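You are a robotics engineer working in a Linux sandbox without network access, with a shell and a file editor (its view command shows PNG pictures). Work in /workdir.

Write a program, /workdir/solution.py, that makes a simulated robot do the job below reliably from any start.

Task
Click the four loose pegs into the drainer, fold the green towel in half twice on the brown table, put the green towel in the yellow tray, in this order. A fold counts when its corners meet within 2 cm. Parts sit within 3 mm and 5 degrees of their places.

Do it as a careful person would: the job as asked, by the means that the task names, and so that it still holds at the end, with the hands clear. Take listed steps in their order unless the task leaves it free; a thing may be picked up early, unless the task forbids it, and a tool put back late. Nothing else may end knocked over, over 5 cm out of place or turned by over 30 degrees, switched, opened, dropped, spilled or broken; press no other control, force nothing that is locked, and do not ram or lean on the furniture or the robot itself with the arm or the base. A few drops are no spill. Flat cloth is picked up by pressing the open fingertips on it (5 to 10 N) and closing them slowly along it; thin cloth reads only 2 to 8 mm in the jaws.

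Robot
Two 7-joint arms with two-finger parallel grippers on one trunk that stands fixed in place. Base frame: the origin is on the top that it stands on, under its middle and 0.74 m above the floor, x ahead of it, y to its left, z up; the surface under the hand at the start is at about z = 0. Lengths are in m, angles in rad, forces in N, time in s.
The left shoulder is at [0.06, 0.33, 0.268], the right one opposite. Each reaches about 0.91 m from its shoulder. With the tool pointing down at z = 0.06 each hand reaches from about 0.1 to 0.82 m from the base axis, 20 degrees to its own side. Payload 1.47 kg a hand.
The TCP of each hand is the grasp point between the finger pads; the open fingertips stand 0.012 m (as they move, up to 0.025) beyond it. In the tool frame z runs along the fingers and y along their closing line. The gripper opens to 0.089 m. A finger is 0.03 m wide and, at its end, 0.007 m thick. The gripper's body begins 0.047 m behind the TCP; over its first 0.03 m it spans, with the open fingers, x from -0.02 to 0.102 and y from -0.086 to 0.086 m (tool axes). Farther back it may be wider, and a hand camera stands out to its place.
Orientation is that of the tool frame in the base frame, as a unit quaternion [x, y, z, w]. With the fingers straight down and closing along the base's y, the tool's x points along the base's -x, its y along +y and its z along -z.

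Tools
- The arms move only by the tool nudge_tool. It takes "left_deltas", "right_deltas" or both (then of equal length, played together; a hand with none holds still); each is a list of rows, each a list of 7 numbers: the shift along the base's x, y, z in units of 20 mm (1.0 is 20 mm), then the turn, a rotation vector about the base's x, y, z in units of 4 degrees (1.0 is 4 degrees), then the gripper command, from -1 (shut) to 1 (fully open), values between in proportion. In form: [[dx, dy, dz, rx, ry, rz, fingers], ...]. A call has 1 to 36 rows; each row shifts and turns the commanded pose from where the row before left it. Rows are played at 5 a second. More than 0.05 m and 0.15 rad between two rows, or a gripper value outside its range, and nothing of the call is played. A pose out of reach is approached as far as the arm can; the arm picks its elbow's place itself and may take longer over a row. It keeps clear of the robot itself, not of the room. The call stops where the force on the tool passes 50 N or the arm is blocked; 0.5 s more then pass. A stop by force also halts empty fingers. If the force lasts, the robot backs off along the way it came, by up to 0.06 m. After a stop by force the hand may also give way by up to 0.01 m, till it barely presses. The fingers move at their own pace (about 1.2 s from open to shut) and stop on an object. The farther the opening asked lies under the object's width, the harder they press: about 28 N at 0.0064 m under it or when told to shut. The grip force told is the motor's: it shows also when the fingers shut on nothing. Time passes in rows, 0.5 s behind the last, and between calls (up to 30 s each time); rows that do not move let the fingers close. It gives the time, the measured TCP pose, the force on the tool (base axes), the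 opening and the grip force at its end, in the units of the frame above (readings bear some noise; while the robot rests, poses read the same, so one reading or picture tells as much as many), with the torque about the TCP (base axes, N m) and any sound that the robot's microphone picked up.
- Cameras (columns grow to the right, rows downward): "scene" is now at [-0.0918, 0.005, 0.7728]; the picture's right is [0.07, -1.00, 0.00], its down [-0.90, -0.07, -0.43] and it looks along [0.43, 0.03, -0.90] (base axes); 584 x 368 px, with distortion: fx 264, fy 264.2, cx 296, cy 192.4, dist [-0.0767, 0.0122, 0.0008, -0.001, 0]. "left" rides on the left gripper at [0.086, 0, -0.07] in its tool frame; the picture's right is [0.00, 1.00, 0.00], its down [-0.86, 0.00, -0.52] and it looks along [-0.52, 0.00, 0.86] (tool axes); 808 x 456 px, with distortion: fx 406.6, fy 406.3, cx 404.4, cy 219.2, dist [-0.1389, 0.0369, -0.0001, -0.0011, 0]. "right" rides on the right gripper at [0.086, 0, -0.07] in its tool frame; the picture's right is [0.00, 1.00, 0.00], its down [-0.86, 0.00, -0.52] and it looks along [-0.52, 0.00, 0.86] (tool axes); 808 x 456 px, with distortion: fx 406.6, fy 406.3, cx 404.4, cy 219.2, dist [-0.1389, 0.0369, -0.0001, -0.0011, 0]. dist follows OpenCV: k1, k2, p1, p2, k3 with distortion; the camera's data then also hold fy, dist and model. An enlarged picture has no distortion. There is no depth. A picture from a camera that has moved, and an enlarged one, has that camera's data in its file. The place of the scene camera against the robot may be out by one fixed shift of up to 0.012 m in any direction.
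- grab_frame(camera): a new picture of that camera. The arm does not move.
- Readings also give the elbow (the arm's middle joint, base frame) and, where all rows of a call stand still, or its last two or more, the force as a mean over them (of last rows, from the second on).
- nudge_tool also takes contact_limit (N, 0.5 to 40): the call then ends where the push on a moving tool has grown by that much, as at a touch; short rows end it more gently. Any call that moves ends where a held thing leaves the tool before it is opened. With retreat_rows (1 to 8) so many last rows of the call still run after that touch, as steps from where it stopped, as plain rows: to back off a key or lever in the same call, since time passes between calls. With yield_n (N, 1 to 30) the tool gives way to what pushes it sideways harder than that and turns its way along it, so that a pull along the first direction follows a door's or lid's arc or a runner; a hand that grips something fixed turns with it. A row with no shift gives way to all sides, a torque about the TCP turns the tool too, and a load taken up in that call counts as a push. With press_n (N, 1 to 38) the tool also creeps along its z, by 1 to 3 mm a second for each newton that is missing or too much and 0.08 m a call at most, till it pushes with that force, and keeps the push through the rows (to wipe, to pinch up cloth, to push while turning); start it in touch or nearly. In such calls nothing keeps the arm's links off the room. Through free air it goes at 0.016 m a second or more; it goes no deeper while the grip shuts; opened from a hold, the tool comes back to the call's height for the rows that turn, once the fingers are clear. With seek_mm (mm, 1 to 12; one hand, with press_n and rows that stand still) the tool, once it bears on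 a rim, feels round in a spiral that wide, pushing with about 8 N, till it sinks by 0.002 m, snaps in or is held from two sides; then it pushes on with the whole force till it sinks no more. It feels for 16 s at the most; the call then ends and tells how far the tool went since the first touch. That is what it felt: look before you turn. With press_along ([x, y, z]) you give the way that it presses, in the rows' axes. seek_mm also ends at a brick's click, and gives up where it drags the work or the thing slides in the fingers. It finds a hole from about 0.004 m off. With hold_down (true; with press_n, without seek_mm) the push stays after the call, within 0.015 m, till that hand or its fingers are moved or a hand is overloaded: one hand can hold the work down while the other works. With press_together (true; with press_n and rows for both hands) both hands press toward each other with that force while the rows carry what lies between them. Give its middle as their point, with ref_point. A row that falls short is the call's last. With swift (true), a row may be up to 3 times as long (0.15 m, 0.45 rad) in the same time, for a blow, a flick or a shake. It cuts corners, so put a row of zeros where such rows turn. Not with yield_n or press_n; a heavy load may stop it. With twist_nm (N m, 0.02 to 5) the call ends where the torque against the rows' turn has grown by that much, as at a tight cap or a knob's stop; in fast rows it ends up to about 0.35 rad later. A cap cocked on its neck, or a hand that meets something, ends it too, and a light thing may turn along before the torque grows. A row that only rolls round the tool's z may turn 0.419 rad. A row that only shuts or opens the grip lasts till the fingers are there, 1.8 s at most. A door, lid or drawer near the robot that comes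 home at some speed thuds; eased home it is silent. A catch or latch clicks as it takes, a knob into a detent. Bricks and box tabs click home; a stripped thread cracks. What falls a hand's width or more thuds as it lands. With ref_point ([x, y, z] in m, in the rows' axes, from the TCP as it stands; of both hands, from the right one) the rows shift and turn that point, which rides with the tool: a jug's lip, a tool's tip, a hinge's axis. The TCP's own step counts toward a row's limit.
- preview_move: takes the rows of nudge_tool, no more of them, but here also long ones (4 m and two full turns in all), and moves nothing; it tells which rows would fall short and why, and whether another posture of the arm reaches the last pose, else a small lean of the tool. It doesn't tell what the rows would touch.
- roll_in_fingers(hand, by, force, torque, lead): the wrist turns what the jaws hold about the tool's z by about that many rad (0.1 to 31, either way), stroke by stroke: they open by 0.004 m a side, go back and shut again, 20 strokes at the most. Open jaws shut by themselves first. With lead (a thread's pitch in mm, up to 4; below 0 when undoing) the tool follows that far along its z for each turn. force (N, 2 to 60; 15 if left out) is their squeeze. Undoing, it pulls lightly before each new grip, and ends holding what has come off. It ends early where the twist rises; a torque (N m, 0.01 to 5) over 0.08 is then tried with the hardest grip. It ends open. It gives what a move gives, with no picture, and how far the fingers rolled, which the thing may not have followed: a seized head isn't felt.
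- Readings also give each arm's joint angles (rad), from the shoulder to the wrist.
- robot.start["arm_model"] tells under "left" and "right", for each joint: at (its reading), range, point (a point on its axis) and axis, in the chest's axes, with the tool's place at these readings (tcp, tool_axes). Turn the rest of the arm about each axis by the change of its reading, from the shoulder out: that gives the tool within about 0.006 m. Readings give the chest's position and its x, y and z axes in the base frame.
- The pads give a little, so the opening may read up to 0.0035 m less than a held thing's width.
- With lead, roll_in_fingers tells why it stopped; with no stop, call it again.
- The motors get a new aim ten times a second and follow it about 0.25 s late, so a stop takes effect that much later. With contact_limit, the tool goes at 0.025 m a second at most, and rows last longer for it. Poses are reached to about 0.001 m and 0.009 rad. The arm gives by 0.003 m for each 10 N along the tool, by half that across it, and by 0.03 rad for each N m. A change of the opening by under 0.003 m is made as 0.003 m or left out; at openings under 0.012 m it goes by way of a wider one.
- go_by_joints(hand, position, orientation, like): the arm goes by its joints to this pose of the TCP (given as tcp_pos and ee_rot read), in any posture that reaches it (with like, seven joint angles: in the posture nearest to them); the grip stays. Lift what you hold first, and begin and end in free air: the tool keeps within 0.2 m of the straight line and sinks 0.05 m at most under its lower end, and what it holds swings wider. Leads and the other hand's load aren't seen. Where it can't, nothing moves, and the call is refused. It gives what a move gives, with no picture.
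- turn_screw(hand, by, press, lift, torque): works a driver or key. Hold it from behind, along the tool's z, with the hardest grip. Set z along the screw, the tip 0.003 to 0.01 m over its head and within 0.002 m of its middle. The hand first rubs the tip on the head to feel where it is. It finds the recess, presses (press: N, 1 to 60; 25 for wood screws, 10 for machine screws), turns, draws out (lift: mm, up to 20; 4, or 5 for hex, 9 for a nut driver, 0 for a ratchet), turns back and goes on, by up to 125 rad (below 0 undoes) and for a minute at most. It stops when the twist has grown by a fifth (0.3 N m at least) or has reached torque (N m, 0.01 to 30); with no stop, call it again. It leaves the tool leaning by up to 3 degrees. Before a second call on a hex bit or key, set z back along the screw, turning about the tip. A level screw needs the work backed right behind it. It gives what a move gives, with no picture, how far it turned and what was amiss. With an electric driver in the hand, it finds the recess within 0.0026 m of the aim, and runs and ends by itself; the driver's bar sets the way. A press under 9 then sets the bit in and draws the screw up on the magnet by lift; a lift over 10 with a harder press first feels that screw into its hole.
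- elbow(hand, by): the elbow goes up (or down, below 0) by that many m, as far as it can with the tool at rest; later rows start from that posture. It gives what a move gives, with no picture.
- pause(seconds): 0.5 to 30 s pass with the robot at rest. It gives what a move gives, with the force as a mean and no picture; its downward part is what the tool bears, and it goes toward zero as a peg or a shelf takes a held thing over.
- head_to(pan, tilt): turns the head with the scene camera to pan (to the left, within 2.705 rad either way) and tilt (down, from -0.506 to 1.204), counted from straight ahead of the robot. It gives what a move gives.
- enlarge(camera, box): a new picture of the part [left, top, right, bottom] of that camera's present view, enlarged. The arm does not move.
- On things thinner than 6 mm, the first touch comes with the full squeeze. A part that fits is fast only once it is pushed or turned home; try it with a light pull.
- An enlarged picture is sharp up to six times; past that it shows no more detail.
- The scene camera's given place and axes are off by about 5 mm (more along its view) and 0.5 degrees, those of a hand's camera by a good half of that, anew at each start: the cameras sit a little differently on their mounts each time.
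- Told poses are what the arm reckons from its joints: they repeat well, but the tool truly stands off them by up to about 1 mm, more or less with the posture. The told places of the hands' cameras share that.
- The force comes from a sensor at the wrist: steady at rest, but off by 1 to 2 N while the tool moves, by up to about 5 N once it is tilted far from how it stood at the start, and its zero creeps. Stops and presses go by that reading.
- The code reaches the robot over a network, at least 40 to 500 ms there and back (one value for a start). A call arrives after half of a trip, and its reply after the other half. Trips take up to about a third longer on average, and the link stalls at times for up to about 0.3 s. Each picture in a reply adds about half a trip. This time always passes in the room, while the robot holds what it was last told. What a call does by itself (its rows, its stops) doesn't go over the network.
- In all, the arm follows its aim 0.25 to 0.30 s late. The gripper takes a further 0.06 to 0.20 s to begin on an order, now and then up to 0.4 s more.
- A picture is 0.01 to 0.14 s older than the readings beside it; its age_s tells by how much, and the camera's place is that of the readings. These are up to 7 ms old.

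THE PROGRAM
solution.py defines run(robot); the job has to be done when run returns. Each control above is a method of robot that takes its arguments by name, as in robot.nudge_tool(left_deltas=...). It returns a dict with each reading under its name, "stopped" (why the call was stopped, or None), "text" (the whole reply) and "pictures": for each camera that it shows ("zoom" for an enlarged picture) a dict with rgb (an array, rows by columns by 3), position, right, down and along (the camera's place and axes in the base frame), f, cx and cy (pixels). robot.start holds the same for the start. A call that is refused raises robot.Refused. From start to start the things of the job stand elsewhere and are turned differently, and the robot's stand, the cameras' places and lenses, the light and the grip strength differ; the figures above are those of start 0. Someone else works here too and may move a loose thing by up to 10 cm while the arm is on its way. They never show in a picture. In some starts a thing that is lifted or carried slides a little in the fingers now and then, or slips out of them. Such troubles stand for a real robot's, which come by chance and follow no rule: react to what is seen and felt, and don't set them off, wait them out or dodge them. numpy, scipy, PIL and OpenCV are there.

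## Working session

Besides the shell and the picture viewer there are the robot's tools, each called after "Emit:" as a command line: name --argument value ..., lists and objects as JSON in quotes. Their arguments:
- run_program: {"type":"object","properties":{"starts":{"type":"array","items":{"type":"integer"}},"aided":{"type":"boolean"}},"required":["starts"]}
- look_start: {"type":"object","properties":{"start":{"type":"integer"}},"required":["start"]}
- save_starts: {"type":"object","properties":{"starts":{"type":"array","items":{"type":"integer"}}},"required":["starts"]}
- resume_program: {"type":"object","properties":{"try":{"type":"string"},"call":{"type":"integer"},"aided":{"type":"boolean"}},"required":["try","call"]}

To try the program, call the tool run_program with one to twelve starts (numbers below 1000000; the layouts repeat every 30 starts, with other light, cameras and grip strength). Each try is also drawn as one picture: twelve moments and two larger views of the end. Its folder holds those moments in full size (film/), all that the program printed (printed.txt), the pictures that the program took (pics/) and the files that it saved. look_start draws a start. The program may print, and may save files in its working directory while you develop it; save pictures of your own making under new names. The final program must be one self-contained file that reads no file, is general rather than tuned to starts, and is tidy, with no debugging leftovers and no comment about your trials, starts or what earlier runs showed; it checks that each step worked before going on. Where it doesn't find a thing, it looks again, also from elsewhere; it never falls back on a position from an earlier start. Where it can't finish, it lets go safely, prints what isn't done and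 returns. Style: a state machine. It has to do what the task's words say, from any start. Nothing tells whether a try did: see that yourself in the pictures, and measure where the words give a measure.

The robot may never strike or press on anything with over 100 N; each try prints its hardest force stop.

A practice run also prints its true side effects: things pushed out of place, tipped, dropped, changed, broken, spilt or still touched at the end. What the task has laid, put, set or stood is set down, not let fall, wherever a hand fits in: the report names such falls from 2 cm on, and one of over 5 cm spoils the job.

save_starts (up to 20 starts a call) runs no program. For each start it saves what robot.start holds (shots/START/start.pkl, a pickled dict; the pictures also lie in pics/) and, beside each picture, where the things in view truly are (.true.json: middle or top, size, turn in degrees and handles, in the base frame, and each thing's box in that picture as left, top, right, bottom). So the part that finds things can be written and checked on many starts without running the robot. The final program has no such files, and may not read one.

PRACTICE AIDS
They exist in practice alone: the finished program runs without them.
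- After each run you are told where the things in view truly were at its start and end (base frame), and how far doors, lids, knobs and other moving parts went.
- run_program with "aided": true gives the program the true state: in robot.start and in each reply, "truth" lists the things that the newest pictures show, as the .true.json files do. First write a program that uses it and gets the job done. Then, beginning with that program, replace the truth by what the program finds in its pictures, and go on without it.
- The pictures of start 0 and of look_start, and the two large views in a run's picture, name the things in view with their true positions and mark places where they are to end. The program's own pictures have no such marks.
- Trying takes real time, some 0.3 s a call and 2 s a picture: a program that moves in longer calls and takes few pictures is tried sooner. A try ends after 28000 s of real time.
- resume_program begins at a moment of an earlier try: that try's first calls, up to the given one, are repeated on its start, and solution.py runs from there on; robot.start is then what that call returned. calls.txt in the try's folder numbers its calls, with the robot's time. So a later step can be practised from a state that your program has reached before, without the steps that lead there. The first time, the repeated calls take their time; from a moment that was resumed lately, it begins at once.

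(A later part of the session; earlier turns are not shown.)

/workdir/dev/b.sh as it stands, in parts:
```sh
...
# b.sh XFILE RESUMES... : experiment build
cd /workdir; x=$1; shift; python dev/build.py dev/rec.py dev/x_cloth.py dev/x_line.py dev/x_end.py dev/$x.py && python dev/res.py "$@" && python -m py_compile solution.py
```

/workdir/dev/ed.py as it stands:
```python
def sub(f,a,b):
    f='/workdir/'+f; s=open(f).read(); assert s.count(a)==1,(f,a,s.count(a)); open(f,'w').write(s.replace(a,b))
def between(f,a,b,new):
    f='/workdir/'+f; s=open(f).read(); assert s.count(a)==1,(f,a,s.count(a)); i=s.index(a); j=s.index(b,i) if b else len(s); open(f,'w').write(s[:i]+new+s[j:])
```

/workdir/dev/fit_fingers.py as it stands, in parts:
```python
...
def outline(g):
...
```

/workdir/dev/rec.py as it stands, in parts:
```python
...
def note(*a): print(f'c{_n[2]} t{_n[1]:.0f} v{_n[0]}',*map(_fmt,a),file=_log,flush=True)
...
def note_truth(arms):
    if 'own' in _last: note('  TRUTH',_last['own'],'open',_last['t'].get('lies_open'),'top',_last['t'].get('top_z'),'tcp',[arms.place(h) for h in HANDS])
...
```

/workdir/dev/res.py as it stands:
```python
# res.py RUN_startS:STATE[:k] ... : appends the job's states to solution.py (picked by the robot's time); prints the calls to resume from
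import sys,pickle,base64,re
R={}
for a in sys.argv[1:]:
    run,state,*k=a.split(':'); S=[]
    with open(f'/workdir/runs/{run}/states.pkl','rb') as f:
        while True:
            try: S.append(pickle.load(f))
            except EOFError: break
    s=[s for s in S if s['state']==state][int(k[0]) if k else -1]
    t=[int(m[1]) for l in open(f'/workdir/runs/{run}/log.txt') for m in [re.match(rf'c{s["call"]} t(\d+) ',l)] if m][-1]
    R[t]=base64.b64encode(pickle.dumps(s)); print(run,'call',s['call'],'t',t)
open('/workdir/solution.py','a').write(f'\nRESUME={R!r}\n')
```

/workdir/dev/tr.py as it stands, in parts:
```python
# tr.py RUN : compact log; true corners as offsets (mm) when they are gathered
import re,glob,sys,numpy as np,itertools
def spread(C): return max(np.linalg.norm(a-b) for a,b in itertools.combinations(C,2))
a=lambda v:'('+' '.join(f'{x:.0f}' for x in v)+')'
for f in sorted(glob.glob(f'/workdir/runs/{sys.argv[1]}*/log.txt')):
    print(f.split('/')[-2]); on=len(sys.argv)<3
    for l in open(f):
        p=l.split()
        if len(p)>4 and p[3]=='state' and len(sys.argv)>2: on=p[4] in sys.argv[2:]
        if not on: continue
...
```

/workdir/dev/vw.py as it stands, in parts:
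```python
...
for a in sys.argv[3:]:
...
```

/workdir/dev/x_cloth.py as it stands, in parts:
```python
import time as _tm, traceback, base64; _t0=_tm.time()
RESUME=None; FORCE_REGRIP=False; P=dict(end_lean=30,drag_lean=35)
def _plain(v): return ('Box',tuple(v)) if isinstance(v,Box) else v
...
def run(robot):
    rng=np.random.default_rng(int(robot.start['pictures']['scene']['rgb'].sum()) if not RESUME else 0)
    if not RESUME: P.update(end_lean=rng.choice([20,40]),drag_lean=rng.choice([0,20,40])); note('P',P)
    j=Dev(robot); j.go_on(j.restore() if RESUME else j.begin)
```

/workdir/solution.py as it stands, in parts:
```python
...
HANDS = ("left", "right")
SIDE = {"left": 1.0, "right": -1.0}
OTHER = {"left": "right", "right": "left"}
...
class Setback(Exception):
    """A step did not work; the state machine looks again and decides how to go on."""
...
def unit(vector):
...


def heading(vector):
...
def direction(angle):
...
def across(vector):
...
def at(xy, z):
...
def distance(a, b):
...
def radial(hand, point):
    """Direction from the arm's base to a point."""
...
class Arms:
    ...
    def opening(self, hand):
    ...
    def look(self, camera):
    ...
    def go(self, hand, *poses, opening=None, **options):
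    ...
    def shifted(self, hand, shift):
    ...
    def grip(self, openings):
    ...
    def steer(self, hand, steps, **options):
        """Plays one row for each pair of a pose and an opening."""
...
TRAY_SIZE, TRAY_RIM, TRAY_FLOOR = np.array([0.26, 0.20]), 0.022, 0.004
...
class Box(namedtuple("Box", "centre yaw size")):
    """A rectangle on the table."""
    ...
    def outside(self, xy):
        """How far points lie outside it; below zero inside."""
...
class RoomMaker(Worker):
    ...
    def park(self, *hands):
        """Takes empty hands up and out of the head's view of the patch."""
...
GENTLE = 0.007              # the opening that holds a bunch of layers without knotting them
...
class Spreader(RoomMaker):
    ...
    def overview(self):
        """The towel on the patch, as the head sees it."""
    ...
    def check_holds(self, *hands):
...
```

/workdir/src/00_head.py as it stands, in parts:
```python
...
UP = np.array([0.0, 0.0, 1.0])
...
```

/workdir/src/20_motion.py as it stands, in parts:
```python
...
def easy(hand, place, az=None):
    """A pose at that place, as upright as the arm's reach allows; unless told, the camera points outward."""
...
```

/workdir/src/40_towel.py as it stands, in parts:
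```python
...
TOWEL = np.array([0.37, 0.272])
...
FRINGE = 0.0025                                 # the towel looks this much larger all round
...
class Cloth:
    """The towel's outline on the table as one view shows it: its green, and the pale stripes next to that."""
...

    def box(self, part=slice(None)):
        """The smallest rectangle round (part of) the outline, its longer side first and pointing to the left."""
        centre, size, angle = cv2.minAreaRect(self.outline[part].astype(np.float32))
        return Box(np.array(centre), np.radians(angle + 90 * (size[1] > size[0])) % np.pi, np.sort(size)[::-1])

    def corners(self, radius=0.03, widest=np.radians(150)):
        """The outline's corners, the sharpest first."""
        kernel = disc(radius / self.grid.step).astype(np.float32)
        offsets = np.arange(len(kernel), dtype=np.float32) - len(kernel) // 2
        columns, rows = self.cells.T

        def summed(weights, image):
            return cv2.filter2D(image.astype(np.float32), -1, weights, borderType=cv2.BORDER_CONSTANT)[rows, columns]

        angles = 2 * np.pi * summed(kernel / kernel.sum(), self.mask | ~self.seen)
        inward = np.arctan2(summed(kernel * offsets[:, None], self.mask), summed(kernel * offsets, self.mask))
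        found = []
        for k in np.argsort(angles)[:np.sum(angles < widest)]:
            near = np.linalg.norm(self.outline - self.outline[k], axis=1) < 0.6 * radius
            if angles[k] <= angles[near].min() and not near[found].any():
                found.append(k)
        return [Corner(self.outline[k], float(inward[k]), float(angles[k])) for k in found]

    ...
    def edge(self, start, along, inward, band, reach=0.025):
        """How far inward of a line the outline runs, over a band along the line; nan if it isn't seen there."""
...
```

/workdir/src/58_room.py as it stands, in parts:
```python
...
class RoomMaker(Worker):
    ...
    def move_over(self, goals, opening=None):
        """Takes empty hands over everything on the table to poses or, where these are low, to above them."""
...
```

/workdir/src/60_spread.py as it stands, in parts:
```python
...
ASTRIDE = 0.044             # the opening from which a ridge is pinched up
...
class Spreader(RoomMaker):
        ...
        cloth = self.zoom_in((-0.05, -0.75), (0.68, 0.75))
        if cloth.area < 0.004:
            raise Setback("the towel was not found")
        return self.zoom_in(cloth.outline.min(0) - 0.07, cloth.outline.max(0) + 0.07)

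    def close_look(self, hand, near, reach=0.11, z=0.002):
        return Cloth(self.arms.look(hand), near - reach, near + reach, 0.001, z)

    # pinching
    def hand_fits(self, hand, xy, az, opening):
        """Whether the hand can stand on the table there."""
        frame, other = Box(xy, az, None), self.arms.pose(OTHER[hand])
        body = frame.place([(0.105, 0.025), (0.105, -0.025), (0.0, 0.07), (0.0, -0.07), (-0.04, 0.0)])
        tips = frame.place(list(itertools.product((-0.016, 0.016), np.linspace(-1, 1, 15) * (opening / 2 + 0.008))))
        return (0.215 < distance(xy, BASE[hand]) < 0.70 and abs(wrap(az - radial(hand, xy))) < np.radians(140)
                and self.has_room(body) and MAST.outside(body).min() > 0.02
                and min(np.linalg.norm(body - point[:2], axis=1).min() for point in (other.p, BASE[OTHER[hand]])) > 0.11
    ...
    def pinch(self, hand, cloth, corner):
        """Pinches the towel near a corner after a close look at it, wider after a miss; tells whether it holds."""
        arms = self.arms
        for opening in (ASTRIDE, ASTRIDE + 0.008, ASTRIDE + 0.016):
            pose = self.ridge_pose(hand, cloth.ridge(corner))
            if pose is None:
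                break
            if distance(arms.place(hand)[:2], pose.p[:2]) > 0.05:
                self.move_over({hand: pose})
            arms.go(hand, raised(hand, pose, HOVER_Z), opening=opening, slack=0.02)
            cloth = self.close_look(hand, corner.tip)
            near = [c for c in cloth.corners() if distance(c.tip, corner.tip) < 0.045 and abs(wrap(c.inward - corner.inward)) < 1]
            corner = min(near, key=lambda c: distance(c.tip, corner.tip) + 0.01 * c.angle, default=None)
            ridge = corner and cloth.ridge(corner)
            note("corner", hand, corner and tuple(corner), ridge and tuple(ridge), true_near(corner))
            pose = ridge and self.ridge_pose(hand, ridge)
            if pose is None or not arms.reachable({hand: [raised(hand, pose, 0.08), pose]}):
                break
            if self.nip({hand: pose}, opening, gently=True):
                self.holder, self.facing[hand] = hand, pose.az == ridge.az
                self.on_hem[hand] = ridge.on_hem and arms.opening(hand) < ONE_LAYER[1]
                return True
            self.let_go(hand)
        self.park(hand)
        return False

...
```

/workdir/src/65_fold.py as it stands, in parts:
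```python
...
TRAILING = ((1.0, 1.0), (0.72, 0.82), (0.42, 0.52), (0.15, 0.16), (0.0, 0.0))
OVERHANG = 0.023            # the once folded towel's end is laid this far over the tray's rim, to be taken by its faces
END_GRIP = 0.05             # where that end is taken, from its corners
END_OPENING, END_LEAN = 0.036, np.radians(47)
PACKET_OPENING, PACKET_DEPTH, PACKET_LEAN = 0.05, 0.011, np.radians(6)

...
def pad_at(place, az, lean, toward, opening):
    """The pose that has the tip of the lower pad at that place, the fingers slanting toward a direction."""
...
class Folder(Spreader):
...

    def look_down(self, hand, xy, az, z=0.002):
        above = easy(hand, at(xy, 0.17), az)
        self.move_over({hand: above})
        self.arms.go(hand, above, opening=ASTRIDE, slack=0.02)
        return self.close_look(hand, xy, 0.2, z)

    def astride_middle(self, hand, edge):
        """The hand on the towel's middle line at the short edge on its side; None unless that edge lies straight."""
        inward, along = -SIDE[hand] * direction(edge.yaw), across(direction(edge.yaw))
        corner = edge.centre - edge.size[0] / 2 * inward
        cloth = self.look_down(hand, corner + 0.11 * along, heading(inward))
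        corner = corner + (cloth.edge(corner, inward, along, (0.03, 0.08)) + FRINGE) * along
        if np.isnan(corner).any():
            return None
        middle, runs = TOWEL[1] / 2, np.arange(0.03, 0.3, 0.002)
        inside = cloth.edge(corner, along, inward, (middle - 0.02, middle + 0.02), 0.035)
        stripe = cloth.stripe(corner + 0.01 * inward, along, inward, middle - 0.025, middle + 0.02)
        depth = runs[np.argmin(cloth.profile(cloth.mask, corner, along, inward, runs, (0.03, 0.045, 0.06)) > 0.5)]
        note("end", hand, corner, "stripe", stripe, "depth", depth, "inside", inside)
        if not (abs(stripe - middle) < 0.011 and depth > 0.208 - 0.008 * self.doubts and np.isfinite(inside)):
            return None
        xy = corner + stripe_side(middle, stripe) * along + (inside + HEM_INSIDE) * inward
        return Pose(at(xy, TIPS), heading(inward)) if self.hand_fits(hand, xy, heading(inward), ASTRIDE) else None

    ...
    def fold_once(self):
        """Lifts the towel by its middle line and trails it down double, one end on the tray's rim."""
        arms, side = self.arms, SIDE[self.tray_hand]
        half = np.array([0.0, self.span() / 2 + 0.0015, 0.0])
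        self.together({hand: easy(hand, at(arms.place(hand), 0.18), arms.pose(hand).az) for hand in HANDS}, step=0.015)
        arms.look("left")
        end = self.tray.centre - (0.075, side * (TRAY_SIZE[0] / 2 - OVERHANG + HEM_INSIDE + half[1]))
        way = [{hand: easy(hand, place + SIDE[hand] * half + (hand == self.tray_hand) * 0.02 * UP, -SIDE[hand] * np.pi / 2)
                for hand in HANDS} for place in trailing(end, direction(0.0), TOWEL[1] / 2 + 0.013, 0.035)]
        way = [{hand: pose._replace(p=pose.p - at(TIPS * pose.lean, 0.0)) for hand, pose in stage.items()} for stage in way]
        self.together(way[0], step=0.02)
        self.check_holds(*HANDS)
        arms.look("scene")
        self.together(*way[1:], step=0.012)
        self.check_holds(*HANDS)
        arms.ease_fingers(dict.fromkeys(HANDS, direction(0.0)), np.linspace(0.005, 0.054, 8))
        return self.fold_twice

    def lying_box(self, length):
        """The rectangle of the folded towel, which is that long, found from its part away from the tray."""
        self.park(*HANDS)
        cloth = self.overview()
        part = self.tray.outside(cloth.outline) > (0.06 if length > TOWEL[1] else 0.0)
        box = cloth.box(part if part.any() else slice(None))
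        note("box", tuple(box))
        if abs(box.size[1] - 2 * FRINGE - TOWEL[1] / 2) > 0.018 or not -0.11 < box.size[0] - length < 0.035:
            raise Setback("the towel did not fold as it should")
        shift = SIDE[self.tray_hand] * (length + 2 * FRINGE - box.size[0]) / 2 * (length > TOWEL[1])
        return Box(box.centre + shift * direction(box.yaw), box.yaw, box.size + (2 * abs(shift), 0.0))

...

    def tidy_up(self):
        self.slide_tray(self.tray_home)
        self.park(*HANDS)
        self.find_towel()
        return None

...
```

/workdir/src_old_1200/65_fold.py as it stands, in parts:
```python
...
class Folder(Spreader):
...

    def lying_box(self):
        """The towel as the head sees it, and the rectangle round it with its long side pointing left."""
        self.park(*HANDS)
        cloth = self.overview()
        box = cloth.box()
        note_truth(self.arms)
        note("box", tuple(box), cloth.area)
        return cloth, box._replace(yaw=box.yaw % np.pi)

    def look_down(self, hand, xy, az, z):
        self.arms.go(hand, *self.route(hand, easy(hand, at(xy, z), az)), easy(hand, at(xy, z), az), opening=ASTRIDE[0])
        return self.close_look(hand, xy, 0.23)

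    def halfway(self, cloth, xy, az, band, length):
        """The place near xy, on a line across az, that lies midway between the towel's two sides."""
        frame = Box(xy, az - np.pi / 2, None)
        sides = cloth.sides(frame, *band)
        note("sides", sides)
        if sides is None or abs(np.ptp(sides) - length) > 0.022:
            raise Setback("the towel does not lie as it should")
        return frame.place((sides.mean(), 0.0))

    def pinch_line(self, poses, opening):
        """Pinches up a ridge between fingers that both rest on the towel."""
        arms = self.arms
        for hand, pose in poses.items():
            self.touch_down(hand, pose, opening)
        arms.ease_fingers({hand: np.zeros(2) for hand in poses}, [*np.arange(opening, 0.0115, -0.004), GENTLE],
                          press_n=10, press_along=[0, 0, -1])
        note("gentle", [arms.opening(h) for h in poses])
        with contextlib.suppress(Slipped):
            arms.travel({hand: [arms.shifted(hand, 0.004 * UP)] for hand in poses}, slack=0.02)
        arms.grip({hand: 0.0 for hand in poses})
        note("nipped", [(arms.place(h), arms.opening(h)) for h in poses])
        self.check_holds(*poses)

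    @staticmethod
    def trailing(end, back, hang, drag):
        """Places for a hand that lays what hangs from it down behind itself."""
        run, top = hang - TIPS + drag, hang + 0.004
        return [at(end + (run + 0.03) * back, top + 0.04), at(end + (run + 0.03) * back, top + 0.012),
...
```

View /workdir/view/a.png

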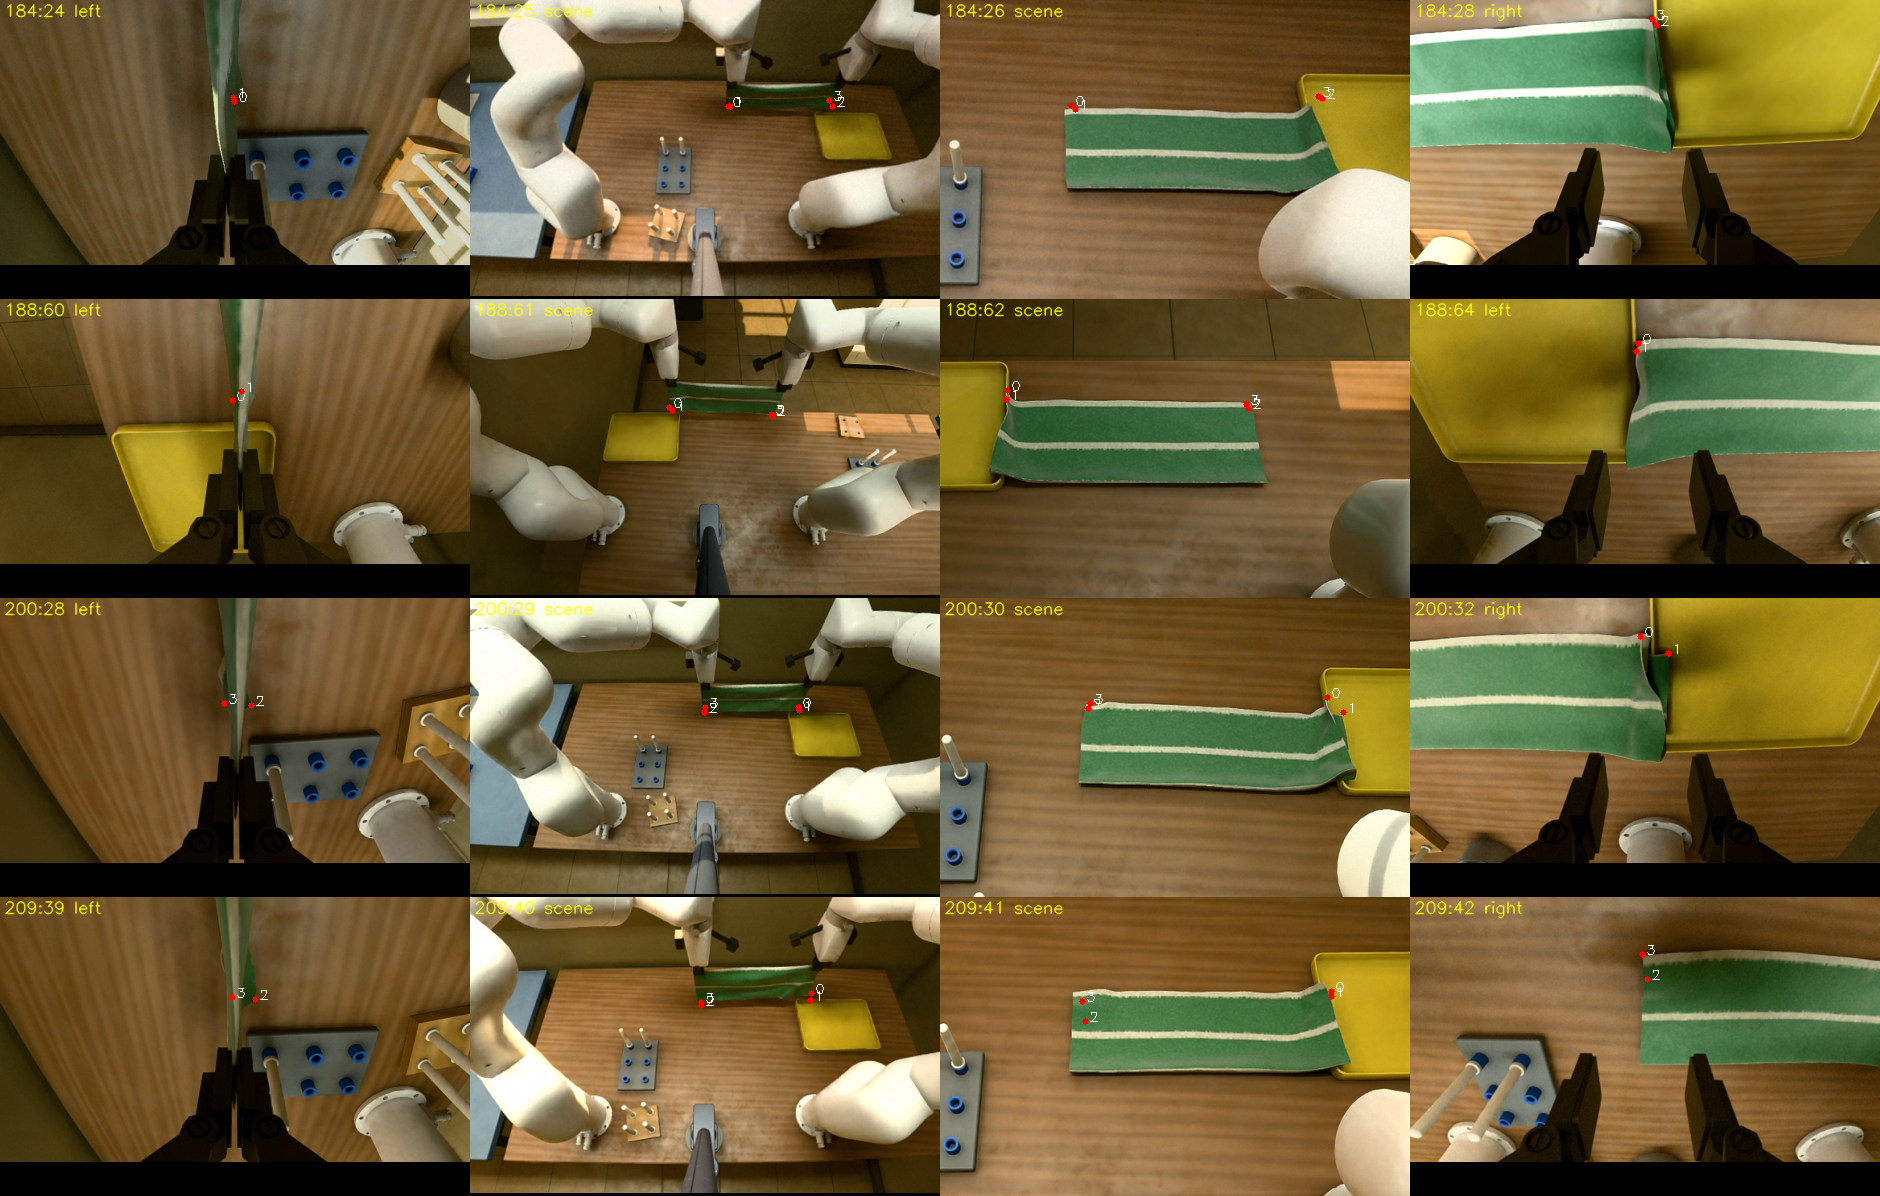

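```bash
cd /workdir; cp -r src src_old_1410; python - <<'EOF'
import sys; sys.path.insert(0,'dev')
from ed import *
f='src/65_fold.py'
s=open(f).read()
a=s.index('    def lying_box(self'); b=s.index('    def tidy_up(self)')
new='''    def lying_box(self):
        """The rectangle of the folded towel's part that lies flat on the table, pointing away from the tray."""
        cloth = self.overview()
        part = self.tray.outside(cloth.outline) > 0.05
        box = cloth.box(part if part.any() else slice(None), np.pi / 2)
        note("box", tuple(box))
        if abs(box.size[1] - 2 * FRINGE - TOWEL[1] / 2) > 0.018:
            raise Setback("the towel did not fold as it should")
        return box._replace(yaw=box.yaw - np.pi * (self.tray_hand == "left"))

    def find_end(self, hand, corner, inward, beside, z):
        """The place on an end of the folded towel that lies that far beside the corner at its far edge."""
        along = across(inward) * -np.sign(across(inward)[0])
        cloth = self.look_down(hand, corner + beside * along + 0.02 * inward, heading(-along), z)
        corner = corner + (cloth.edge(corner, inward, along, (0.01, 0.05), 0.035) + FRINGE + beside) * along
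        place = corner + (cloth.edge(corner, along, inward, (-0.04, 0.015), 0.04) + FRINGE) * inward
        note("end", hand, place)
        if np.isnan(place).any():
            raise Setback("the folded towel's end was not found")
        return place

    def rim_under(self, place, toward):
        """Where the line through a place leaves the tray in that direction."""
        points = place + np.arange(-0.45, 0.1, 0.0005)[:, None] * toward
        inside = points[self.tray.outside(points) < 0]
        if not len(inside):
            raise Setback("the towel does not lie in line with the tray")
        return inside[-1]

    def take_overhang(self, beside, opening, height):
        """Takes the end that overhangs the tray's rim by its faces; gives the place on the rim and the towel's box."""
        arms, hand = self.arms, self.tray_hand
        self.park(*HANDS)
        box = self.lying_box()
        toward = direction(box.yaw)
        corner = self.rim_under(box.centre, toward) - 0.015 * toward + box.size[1] / 2 * SIDE[hand] * across(toward)
        end = self.find_end(hand, corner, toward, beside, height)
        rim, az = self.rim_under(end, toward), heading(SIDE[hand] * across(toward))
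        note("overhang", (rim - end) @ toward)
        if not 0.004 < (rim - end) @ toward < 0.04:
            raise Setback("the towel's end does not lie on the tray's rim")
        start = rim - 0.006 * toward
        arms.go(hand, *(pad_at(at(start - 0.04 * toward, z), az, END_LEAN, toward, opening) for z in (0.08, 0.011)),
                step=0.025, opening=opening)
        arms.go(hand, pad_at(at(start, 0.011), az, END_LEAN, toward, opening), step=0.008)
        arms.look(hand)
        arms.steer(hand, [(pad_at(at(start + 0.006 * share ** 3 * toward, 0.011 + 0.015 * share), az, END_LEAN, toward, width), width)
                          for share, width in zip(np.linspace(0, 1, 9)[1:], np.linspace(opening, GENTLE, 9)[1:])])
        arms.grip({hand: 0.0})
        note("end held", arms.opening(hand))
        arms.look(hand); note_truth(arms)
        self.check_holds(hand)
        return end, rim, box

    def fold_twice(self):
        """Draws the towel over the rim by half, and turns that half back over on to the other end."""
        arms, hand = self.arms, self.tray_hand
        end, rim, strip = self.take_overhang(END_GRIP, END_OPENING, TRAY_RIM + 0.003)
        toward, depth = direction(strip.yaw), distance(end, rim)
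        az = heading(SIDE[hand] * across(toward))
        stays = TOWEL[0] / 2 - FOLD_OVERHANG
        corner = rim + stays * toward + END_GRIP * SIDE[hand] * across(toward)
        pull = P['pull'] - depth
        for _ in range(3):
            arms.go(hand, pad_at(at(rim - 0.9 * pull * toward, 0.026 + 0.42 * pull), az, np.radians(35), toward, 0.003), step=0.012)
            goal = self.find_end(OTHER[hand], corner, -toward, END_GRIP, 0.003)
            excess = (goal - rim) @ toward - stays
            note("excess", excess); note_truth(arms)
            if excess < 0.004:
                break
            pull += excess
        self.park(OTHER[hand])
        arms.look(hand)
        self.check_holds(hand)
        toward = unit(goal - rim)
        az, last = heading(SIDE[hand] * across(toward)), np.radians(20)
        stop = goal - (depth + P['short']) * toward
        way = [pad_at(at(stop - left * toward, z), az, lean, toward, 0.003) for left, z, lean in
               ((0.23, 0.15, 0.5 * END_LEAN), (0.15, 0.155, -0.1 * last), (0.066, 0.09, -0.8 * last), (0.0, 0.024, -last))]
        arms.go(hand, *way, step=0.015)
        arms.look(hand); note_truth(arms)
        self.check_holds(hand)
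        arms.grip({hand: 0.014})
        arms.go(hand, arms.shifted(hand, at(0.03 * toward, 0.0)), arms.shifted(hand, at(0.04 * toward, 0.03)), step=0.008)
        arms.look(hand); note_truth(arms)
        return self.carry

    def carry(self):
        """Takes the folded towel by its last fold and draws it over the rim into the tray."""
        arms, hand = self.arms, self.tray_hand
        end, rim, packet = self.take_overhang(TOWEL[1] / 4, PACKET_OPENING, TRAY_RIM + 0.008)
        back = direction(self.tray.yaw) * np.sign(direction(self.tray.yaw) @ direction(packet.yaw))
        az, depth = heading(SIDE[hand] * across(back)), distance(end, rim)
        way = [pad_at(at(self.tray.centre + run * back, z), az, np.radians(lean), back, 0.005)
               for run, z, lean in ((0.05, 0.032, 45), (-0.03, 0.03, 40), (depth - 0.09, 0.014, 30))]
        arms.go(hand, *way, step=0.012)
        arms.look(hand); note_truth(arms)
        self.check_holds(hand)
        arms.steer(hand, [(pad_at(at(self.tray.centre + (depth - 0.09) * back, 0.014), az, np.radians(30), back, width), width)
                          for width in (0.012, 0.02, 0.028)])
        arms.go(hand, arms.shifted(hand, at(-0.014 * back, 0.006)), arms.shifted(hand, at(-0.035 * back, 0.06)), step=0.008)
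        arms.look(hand); note_truth(arms)
        self.park(hand)
        self.look_down(hand, self.tray.centre, radial(hand, self.tray.centre))
        note_truth(arms)
        return self.tidy_up

'''
open(f,'w').write(s[:a]+new+s[b:])
sub(f,'OVERHANG = 0.023 ','FOLD_OVERHANG = 0.021\nOVERHANG = 0.033 ')
sub(f,'PACKET_OPENING, PACKET_DEPTH, PACKET_LEAN = 0.05, 0.011, np.radians(6)','PACKET_OPENING = 0.05')
sub(f,'TOWEL[1] / 2 + 0.013, 0.035)','TOWEL[1] / 2 + 0.013, 0.055)')
between('src/40_towel.py','    def box(self','    def corners(self','''    def box(self, part, yaw):
        """The smallest rectangle round a part of the outline, its first side the one that is nearer to that yaw."""
        centre, size, angle = cv2.minAreaRect(self.outline[part].astype(np.float32))
        quarters = int(np.round((yaw - np.radians(angle)) / (np.pi / 2)))
        return Box(np.array(centre), np.radians(angle + 90 * quarters), np.roll(size, quarters))

''')
sub('dev/x_cloth.py',"P=dict(end_lean=30,drag_lean=35)","P=dict(pull=0.17,short=0.007)")
sub('dev/x_cloth.py',"    if not RESUME: P.update(end_lean=rng.choice([20,40]),drag_lean=rng.choice([0,20,40])); note('P',P)\n","")
EOF
cat dev/ed.py; grep -n "def box" -A8 src/40_towel.py
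cat > dev/c.sh <<'EOF'
cd /workdir; python dev/build.py dev/rec.py dev/x_cloth.py; python dev/res.py $R >/dev/null; [ -n "$1" ] && echo "$1" >> solution.py; python -m py_compile solution.py
EOF
R="051_start202:fold_twice" sh dev/c.sh; cat dev/mock3.py
```

```text
def sub(f,a,b):
    f='/workdir/'+f; s=open(f).read(); assert s.count(a)==1,(f,a,s.count(a)); open(f,'w').write(s.replace(a,b))
def between(f,a,b,new):
    f='/workdir/'+f; s=open(f).read(); assert s.count(a)==1,(f,a,s.count(a)); i=s.index(a); j=s.index(b,i) if b else len(s); open(f,'w').write(s[:i]+new+s[j:])
51:    def box(self, part, yaw):
52-        """The smallest rectangle round a part of the outline, its first side the one that is nearer to that yaw."""
53-        centre, size, angle = cv2.minAreaRect(self.outline[part].astype(np.float32))
54-        quarters = int(np.round((yaw - np.radians(angle)) / (np.pi / 2)))
55-        return Box(np.array(centre), np.radians(angle + 90 * quarters), np.roll(size, quarters))
56-
57-    def corners(self, radius=0.03, widest=np.radians(150)):
58-        """The outline's corners, the sharpest first."""
59-        kernel = disc(radius / self.grid.step).astype(np.float32)
# dry run with a drawn flat towel / strip / packet: catches plain bugs in the fold states
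import sys,os,pickle,runpy,numpy as np,cv2
src=open('/workdir/dev/mock.py').read().split('runpy.run_path')[0]; sys.argv=sys.argv[:1]+['25']; exec(src)
SV=surveys()[min(surveys())] if SV is None else SV
g=runpy.run_path('/workdir/solution.py'); globals().update({k:g[k] for k in('Box','View','CAMERA_AXES','CAMERA_PLACE','TRAY_SIZE')})
W=dict(towel=Box(np.array([.30,0.]),np.pi/2+.03,np.array([.375,.277])),tray=Box(np.array([.345,.365]),np.pi/2,TRAY_SIZE))
def render(p):
    v=View(p); px=np.stack(np.meshgrid(np.arange(v.size[0]),np.arange(v.size[1])),-1); im=np.zeros(v.rgb.shape,np.uint8)+np.uint8((170,125,85))
    im[W['tray'].outside(v.on_level(px,.022))<0]=(215,195,50); xy=v.on_level(px,.002); t=W['towel']; m=t.outside(xy)<0; im[m]=(50,130,80)
    im[m&(((t.local(xy)[...,1]+t.size[1]/2-.0025)%.068)<.010)]=(200,205,195); return dict(p,rgb=im)
class R2(Robot):
    def grab_frame(s,camera):
        p=dict(Robot.grab_frame(s,camera)['pictures'][camera])
        if camera!='scene':
            r=R.from_quat(s.r[camera+'_ee_rot']); p['position']=s.r[camera+'_tcp_pos']+r.apply(CAMERA_PLACE); p['right'],p['down'],p['along']=r.apply(CAMERA_AXES)
        return dict(pictures={camera:render(p)})
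j=g['Dev'](R2()); j.table=Box(np.array([.115,0.]),0.,g['TABLE_SIZE']); j.tray=W['tray']; j.drainer=Box(np.array([.175,-.3]),0.,g['PLATE_SIZE']); j.block=Box(np.array([.38,-.35]),0.,g['BLOCK_SIZE']); j.head_view=j.arms.look('scene')
st=j.make_room
for k in range(8):
    print(st.__name__)
    if st.__name__=='fold_twice': W['towel']=Box(np.array([.35,.058]),np.pi/2,np.array([.375,.141]))
    if st.__name__=='carry': W['towel']=Box(np.array([.35,-.03]),np.pi/2,np.array([.19,.141]))
    st=st()
    if st is None: break
W['towel']=Box(np.array([.30,0.]),np.pi/2+.45,np.array([.375,.277]))
for st in (j.size_up,j.take_tail,j.open_up,j.take_ear,j.put_down):
    try: print(st.__name__,st().__name__)
    except g['Setback'] as e: print(st.__name__,e)
print(open('log.txt').read()[-4500:])
```

Emit:
resume_program --try "051_start202" --call 161 --aided true

```text
start 202: the program ran to its end; ended at 339 s after 38 calls; force stops 0; side effects: none; picture: runs/054_start202/film.png
truly, at the start (base frame, m): drainer peg middle [0.021, 0.176, 0.061], turned -109.0 degrees; drainer peg middle [0.068, 0.16, 0.061], turned -109.0 degrees; drainer peg middle [0.004, 0.129, 0.061], turned -109.0 degrees; drainer peg middle [0.051, 0.113, 0.061], turned -109.0 degrees; green towel middle [0.25, -0.082, 0.021], its own corners [[0.157, -0.08, 0.001], [0.245, -0.133, 0.001], [0.377, -0.078, 0.001], [0.288, -0.133, 0.003]], 20% lying open; yellow tray top [0.29, -0.394, 0.004], turned 115.0 degrees; glassware drainer middle [0.225, 0.205, 0.064], turned -90.0 degrees; yellow tray middle [0.29, -0.394, 0.011], turned -65.0 degrees
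truly, at the end (base frame, m): drainer peg middle [0.021, 0.176, 0.061], turned -109.0 degrees; drainer peg middle [0.068, 0.16, 0.061], turned -109.0 degrees; drainer peg middle [0.004, 0.129, 0.061], turned -109.0 degrees; drainer peg middle [0.051, 0.113, 0.061], turned -109.0 degrees; green towel middle [0.337, -0.258, 0.009], its own corners [[0.391, -0.173, 0.007], [0.399, -0.174, 0.005], [0.405, -0.173, 0.002], [0.4, -0.175, 0.001]], 24% lying open; brown table top [0.285, -0.08, 0.0], turned 90.0 degrees; yellow tray top [0.369, -0.453, 0.004], turned 180.0 degrees; yellow tray middle [0.369, -0.453, 0.011], turned 0.0 degrees; glassware drainer middle [0.225, 0.205, 0.064], turned -90.0 degrees; peg block middle [0.036, 0.145, 0.01], turned -109.0 degrees
```

```bash
cd /workdir; python dev/tr.py 054; cd dev; python vw.py 4 470 054_start202:2-18
```

```text
054_start202
  c163 t285 v1 state fold_twice 671
  v2   T2 0-1 (-7 -2 -1) 3-2 (-5 -2 0) z (28 29 1 1) at (403 -332) (407 25)
  v2 box ([0.3353,-0.1236] 1.564 [0.2987,0.1325])
  v3 end right [0.3601,-0.3317]
  v3 overhang 0.0085
  v4 end held 0.0029
  v5   T2 0-1 (-8 -1 0) 3-2 (-5 -2 0) z (31 31 1 1) at (402 -320) (407 25)
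  v6 end left [0.35,-0.1266]
  v6 excess 0.03249
  v6   T2 0-1 (-8 -1 1) 3-2 (-5 -2 0) z (95 94 1 1) at (401 -470) (399 -129)
  v7 end left [0.3497,-0.1728]
  v7 excess -0.01367
  v7   T2 0-1 (-8 -1 2) 3-2 (-4 -2 0) z (109 107 1 1) at (401 -499) (400 -175)
  v9   T4 (-7 -3 25) (1 -4 21) (5 4 1) (1 2 1) 3D 28 xy 14 top 42 at (399 -177)
  v10   T4 (-8 1 7) (0 -0 5) (6 1 2) (1 -1 1) 3D 15 xy 14 top 38 at (399 -174)
  c192 t330 v10 state carry 836
  v11   T4 (-8 1 7) (0 -0 5) (6 1 2) (1 -1 1) 3D 15 xy 14 top 38 at (399 -174)
  v11 box ([0.3202,-0.223] 1.582 [0.1005,0.1423])
  v12 end right [nan,nan]
  v12 SETBACK the folded towel's end was not found
  v13   T4 (-8 1 7) (0 -0 5) (6 1 2) (1 -1 1) 3D 15 xy 14 top 38 at (399 -174)
```

View /workdir/view/a.png

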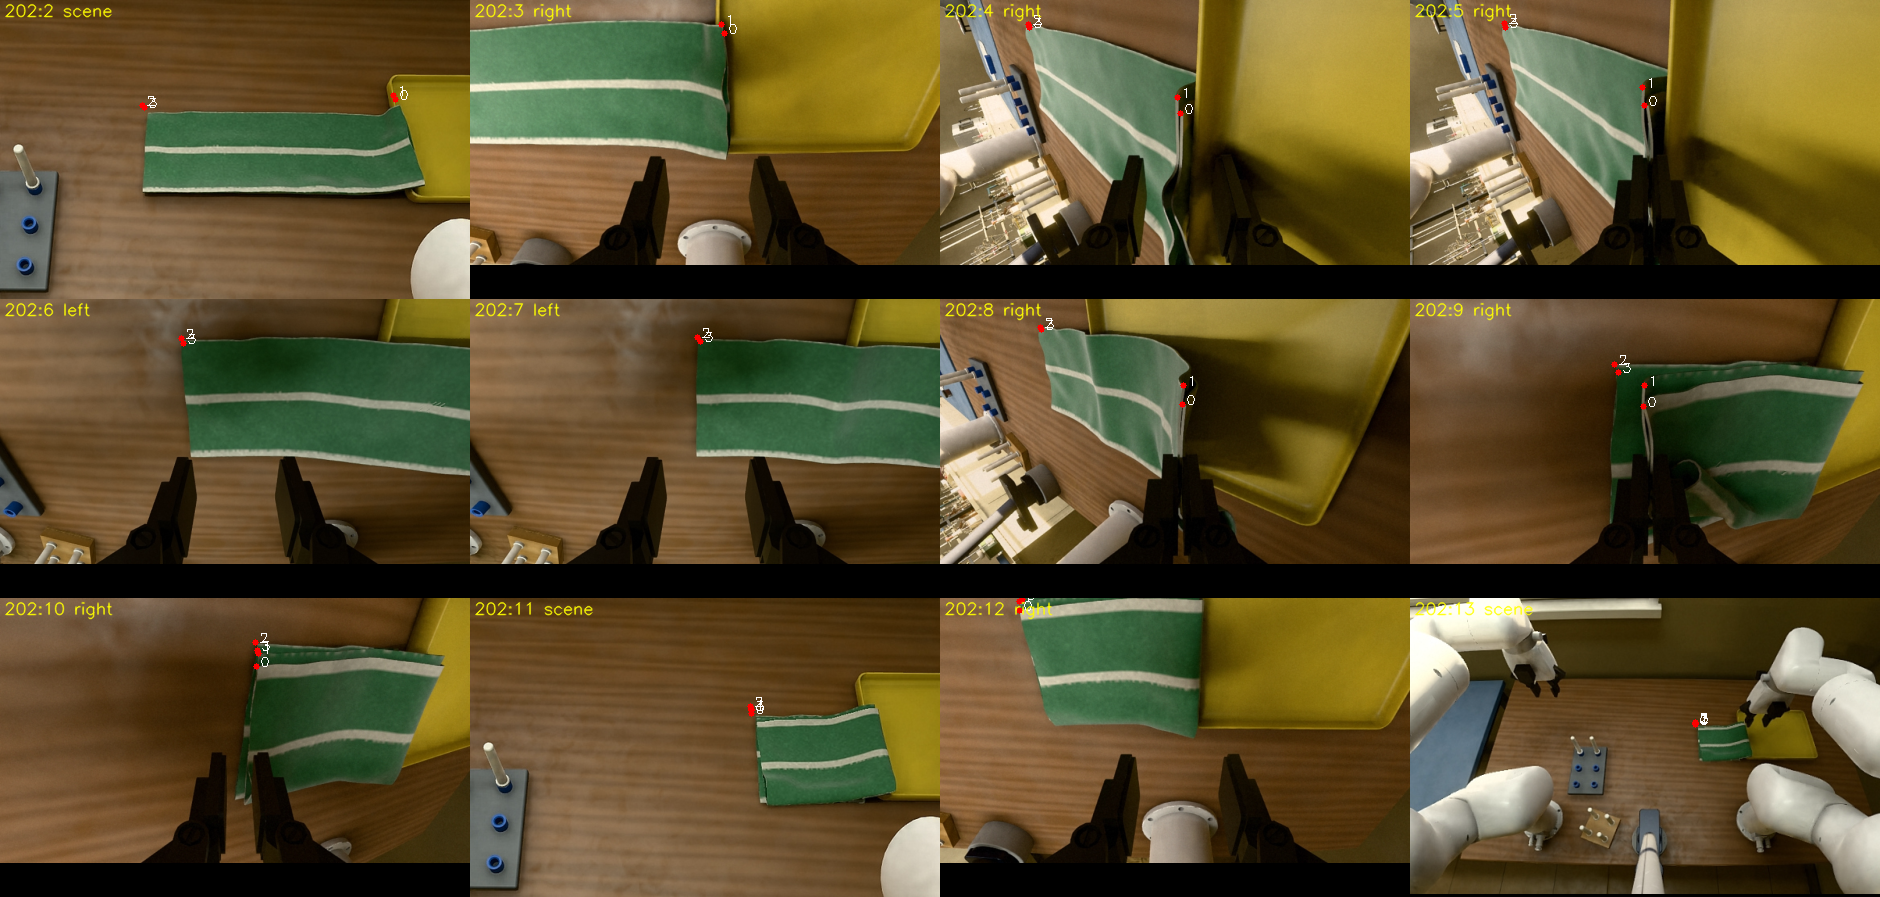

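```bash
cd /workdir; python - <<'EOF'
import sys; sys.path.insert(0,'dev')
from ed import *
f='src/65_fold.py'
between(f,'    def look_down(self','    def astride_middle','''    def look_down(self, hand, xy, az):
        above = easy(hand, at(xy, 0.17), az)
        self.move_over({hand: above})
        self.arms.go(hand, above, opening=ASTRIDE, slack=0.02)
        return self.arms.look(hand)

''')
sub(f,'cloth = self.look_down(hand, corner + 0.11 * along, heading(inward))','cloth = cloth_near(self.look_down(hand, corner + 0.11 * along, heading(inward)), corner + 0.11 * along, 0.2)')
between(f,'    def find_end(self','    def rim_under','''    def find_end(self, hand, corner, inward, beside, z):
        """The place on an end of the folded towel, at height z, that lies that far beside the corner at its far edge."""
        along = across(inward) * -np.sign(across(inward)[0])
        view = self.look_down(hand, corner + 0.04 * along + 0.02 * inward, heading(-along))
        side, end = (cloth_near(view, corner, 0.15, height) for height in (z / 2, z))
        corner = corner + (side.edge(corner, inward, along, (0.015, 0.055), 0.035) + FRINGE + beside) * along
        place = corner + (end.edge(corner, along, inward, (-0.035, 0.015), 0.04) + FRINGE) * inward
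        note("end", hand, place)
        if np.isnan(place).any():
            raise Setback("the folded towel's end was not found")
        return place

''')
sub(f,'pull += excess','pull += 0.6 * excess')
sub(f,'if excess < 0.004:','if excess < 0.006:')
sub(f,'self.tray.centre - (0.075, side','self.tray.centre - (0.058, side')
sub(f,'(hand == self.tray_hand) * 0.02 * UP','(hand == self.tray_hand) * 0.026 * UP')
between('src/60_spread.py','    def close_look(self','    # pinching','')
sub('src/60_spread.py','cloth = self.close_look(hand, corner.tip)','cloth = cloth_near(arms.look(hand), corner.tip, 0.11)')
open('/workdir/src/40_towel.py','a').write('''

def cloth_near(view, xy, reach, z=0.002):
    """The towel round a place in a close view, taken to lie at that height."""
    return Cloth(view, xy - reach, xy + reach, 0.001, z)
''')
sub('dev/x_cloth.py',"pull=0.17","pull=0.185")
EOF
R="051_start202:fold_twice" sh dev/c.sh
```

```text
(no output)
```

Emit:
resume_program --try "051_start202" --call 161 --aided true

```text
start 202: the program ran to its end; ended at 337 s after 38 calls; force stops 0; side effects: none; picture: runs/055_start202/film.png
truly, at the start (base frame, m): drainer peg middle [0.021, 0.176, 0.061], turned -109.0 degrees; drainer peg middle [0.068, 0.16, 0.061], turned -109.0 degrees; drainer peg middle [0.004, 0.129, 0.061], turned -109.0 degrees; drainer peg middle [0.051, 0.113, 0.061], turned -109.0 degrees; green towel middle [0.25, -0.082, 0.021], its own corners [[0.157, -0.08, 0.001], [0.245, -0.133, 0.001], [0.377, -0.078, 0.001], [0.288, -0.133, 0.003]], 20% lying open; yellow tray top [0.29, -0.394, 0.004], turned 115.0 degrees; glassware drainer middle [0.225, 0.205, 0.064], turned -90.0 degrees; yellow tray middle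 [0.29, -0.394, 0.011], turned -65.0 degrees
truly, at the end (base frame, m): drainer peg middle [0.021, 0.176, 0.061], turned -109.0 degrees; drainer peg middle [0.068, 0.16, 0.061], turned -109.0 degrees; drainer peg middle [0.004, 0.129, 0.061], turned -109.0 degrees; drainer peg middle [0.051, 0.113, 0.061], turned -109.0 degrees; green towel middle [0.338, -0.241, 0.009], its own corners [[0.393, -0.155, 0.008], [0.4, -0.156, 0.007], [0.405, -0.156, 0.002], [0.4, -0.157, 0.001]], 24% lying open; brown table top [0.285, -0.08, 0.0], turned 90.0 degrees; yellow tray top [0.368, -0.452, 0.004], turned 180.0 degrees; yellow tray middle [0.368, -0.452, 0.011], turned 0.0 degrees; glassware drainer middle [0.225, 0.205, 0.064], turned -90.0 degrees; peg block middle [0.036, 0.145, 0.01], turned -109.0 degrees
```

```bash
cd /workdir; python dev/tr.py 055; cd dev; python vw.py 4 470 055_start202:9-20
```

```text
055_start202
  c163 t285 v1 state fold_twice 9
  v2   T2 0-1 (-7 -1 -2) 3-2 (-5 -2 0) z (27 29 1 1) at (403 -335) (407 25)
  v2 box ([0.3348,-0.1238] 1.56 [0.2988,0.1328])
  v3 end right [0.3581,-0.3343]
  v3 overhang 0.011
  v4 end held 0.0029
  v5   T2 0-1 (-8 -2 -1) 3-2 (-5 -2 0) z (33 34 1 1) at (403 -327) (407 25)
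  v6 end left [0.3491,-0.1503]
  v6 excess 0.008888
  v6   T2 0-1 (-8 -2 1) 3-2 (-5 -1 0) z (105 104 1 1) at (399 -485) (400 -152)
  v7 end left [0.3498,-0.1561]
  v7 excess 0.00309
  v7   T2 0-1 (-8 -1 1) 3-2 (-4 -1 0) z (108 107 1 1) at (401 -489) (400 -157)
  v9   T4 (-6 -4 30) (2 -4 26) (4 5 1) (0 4 1) 3D 32 xy 13 top 42 at (400 -161)
  v10   T4 (-6 1 8) (0 0 7) (6 0 2) (0 -1 1) 3D 13 xy 12 top 39 at (400 -156)
  c192 t330 v10 state carry 123
  v11   T4 (-6 1 8) (0 0 7) (6 0 2) (0 -1 1) 3D 13 xy 12 top 39 at (400 -156)
  v11 box ([0.3216,-0.2141] 1.582 [0.1184,0.1416])
  v12 end right [0.3343,-0.3226]
  v12 overhang -0.0005
  v12 SETBACK the towel's end does not lie on the tray's rim
  v13   T4 (-6 1 8) (0 0 7) (6 0 2) (0 -1 1) 3D 13 xy 12 top 39 at (400 -156)
```

View /workdir/view/a.png

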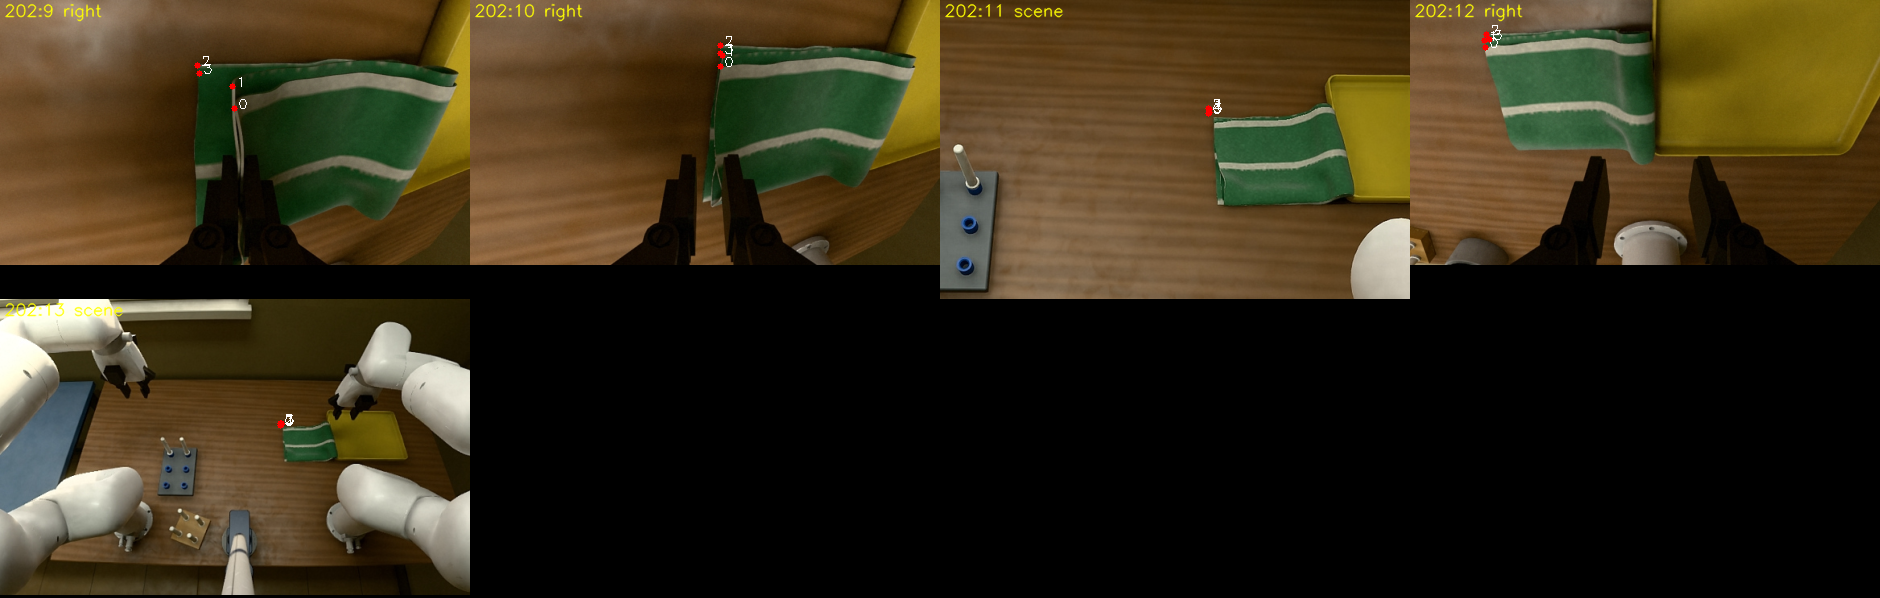

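```bash
cd /workdir; python - <<'EOF'
import sys; sys.path.insert(0,'dev')
from ed import *
f='src/65_fold.py'
sub(f,'FOLD_OVERHANG = 0.021\n','')
sub(f,'FOLD_OVERHANG','OVERHANG')
sub(f,'if excess < 0.006:','if excess < 0.004:')
sub('dev/x_cloth.py',"pull=0.185","pull=0.197")
EOF
R="051_start202:fold_twice" sh dev/c.sh
```

```text
(no output)
```

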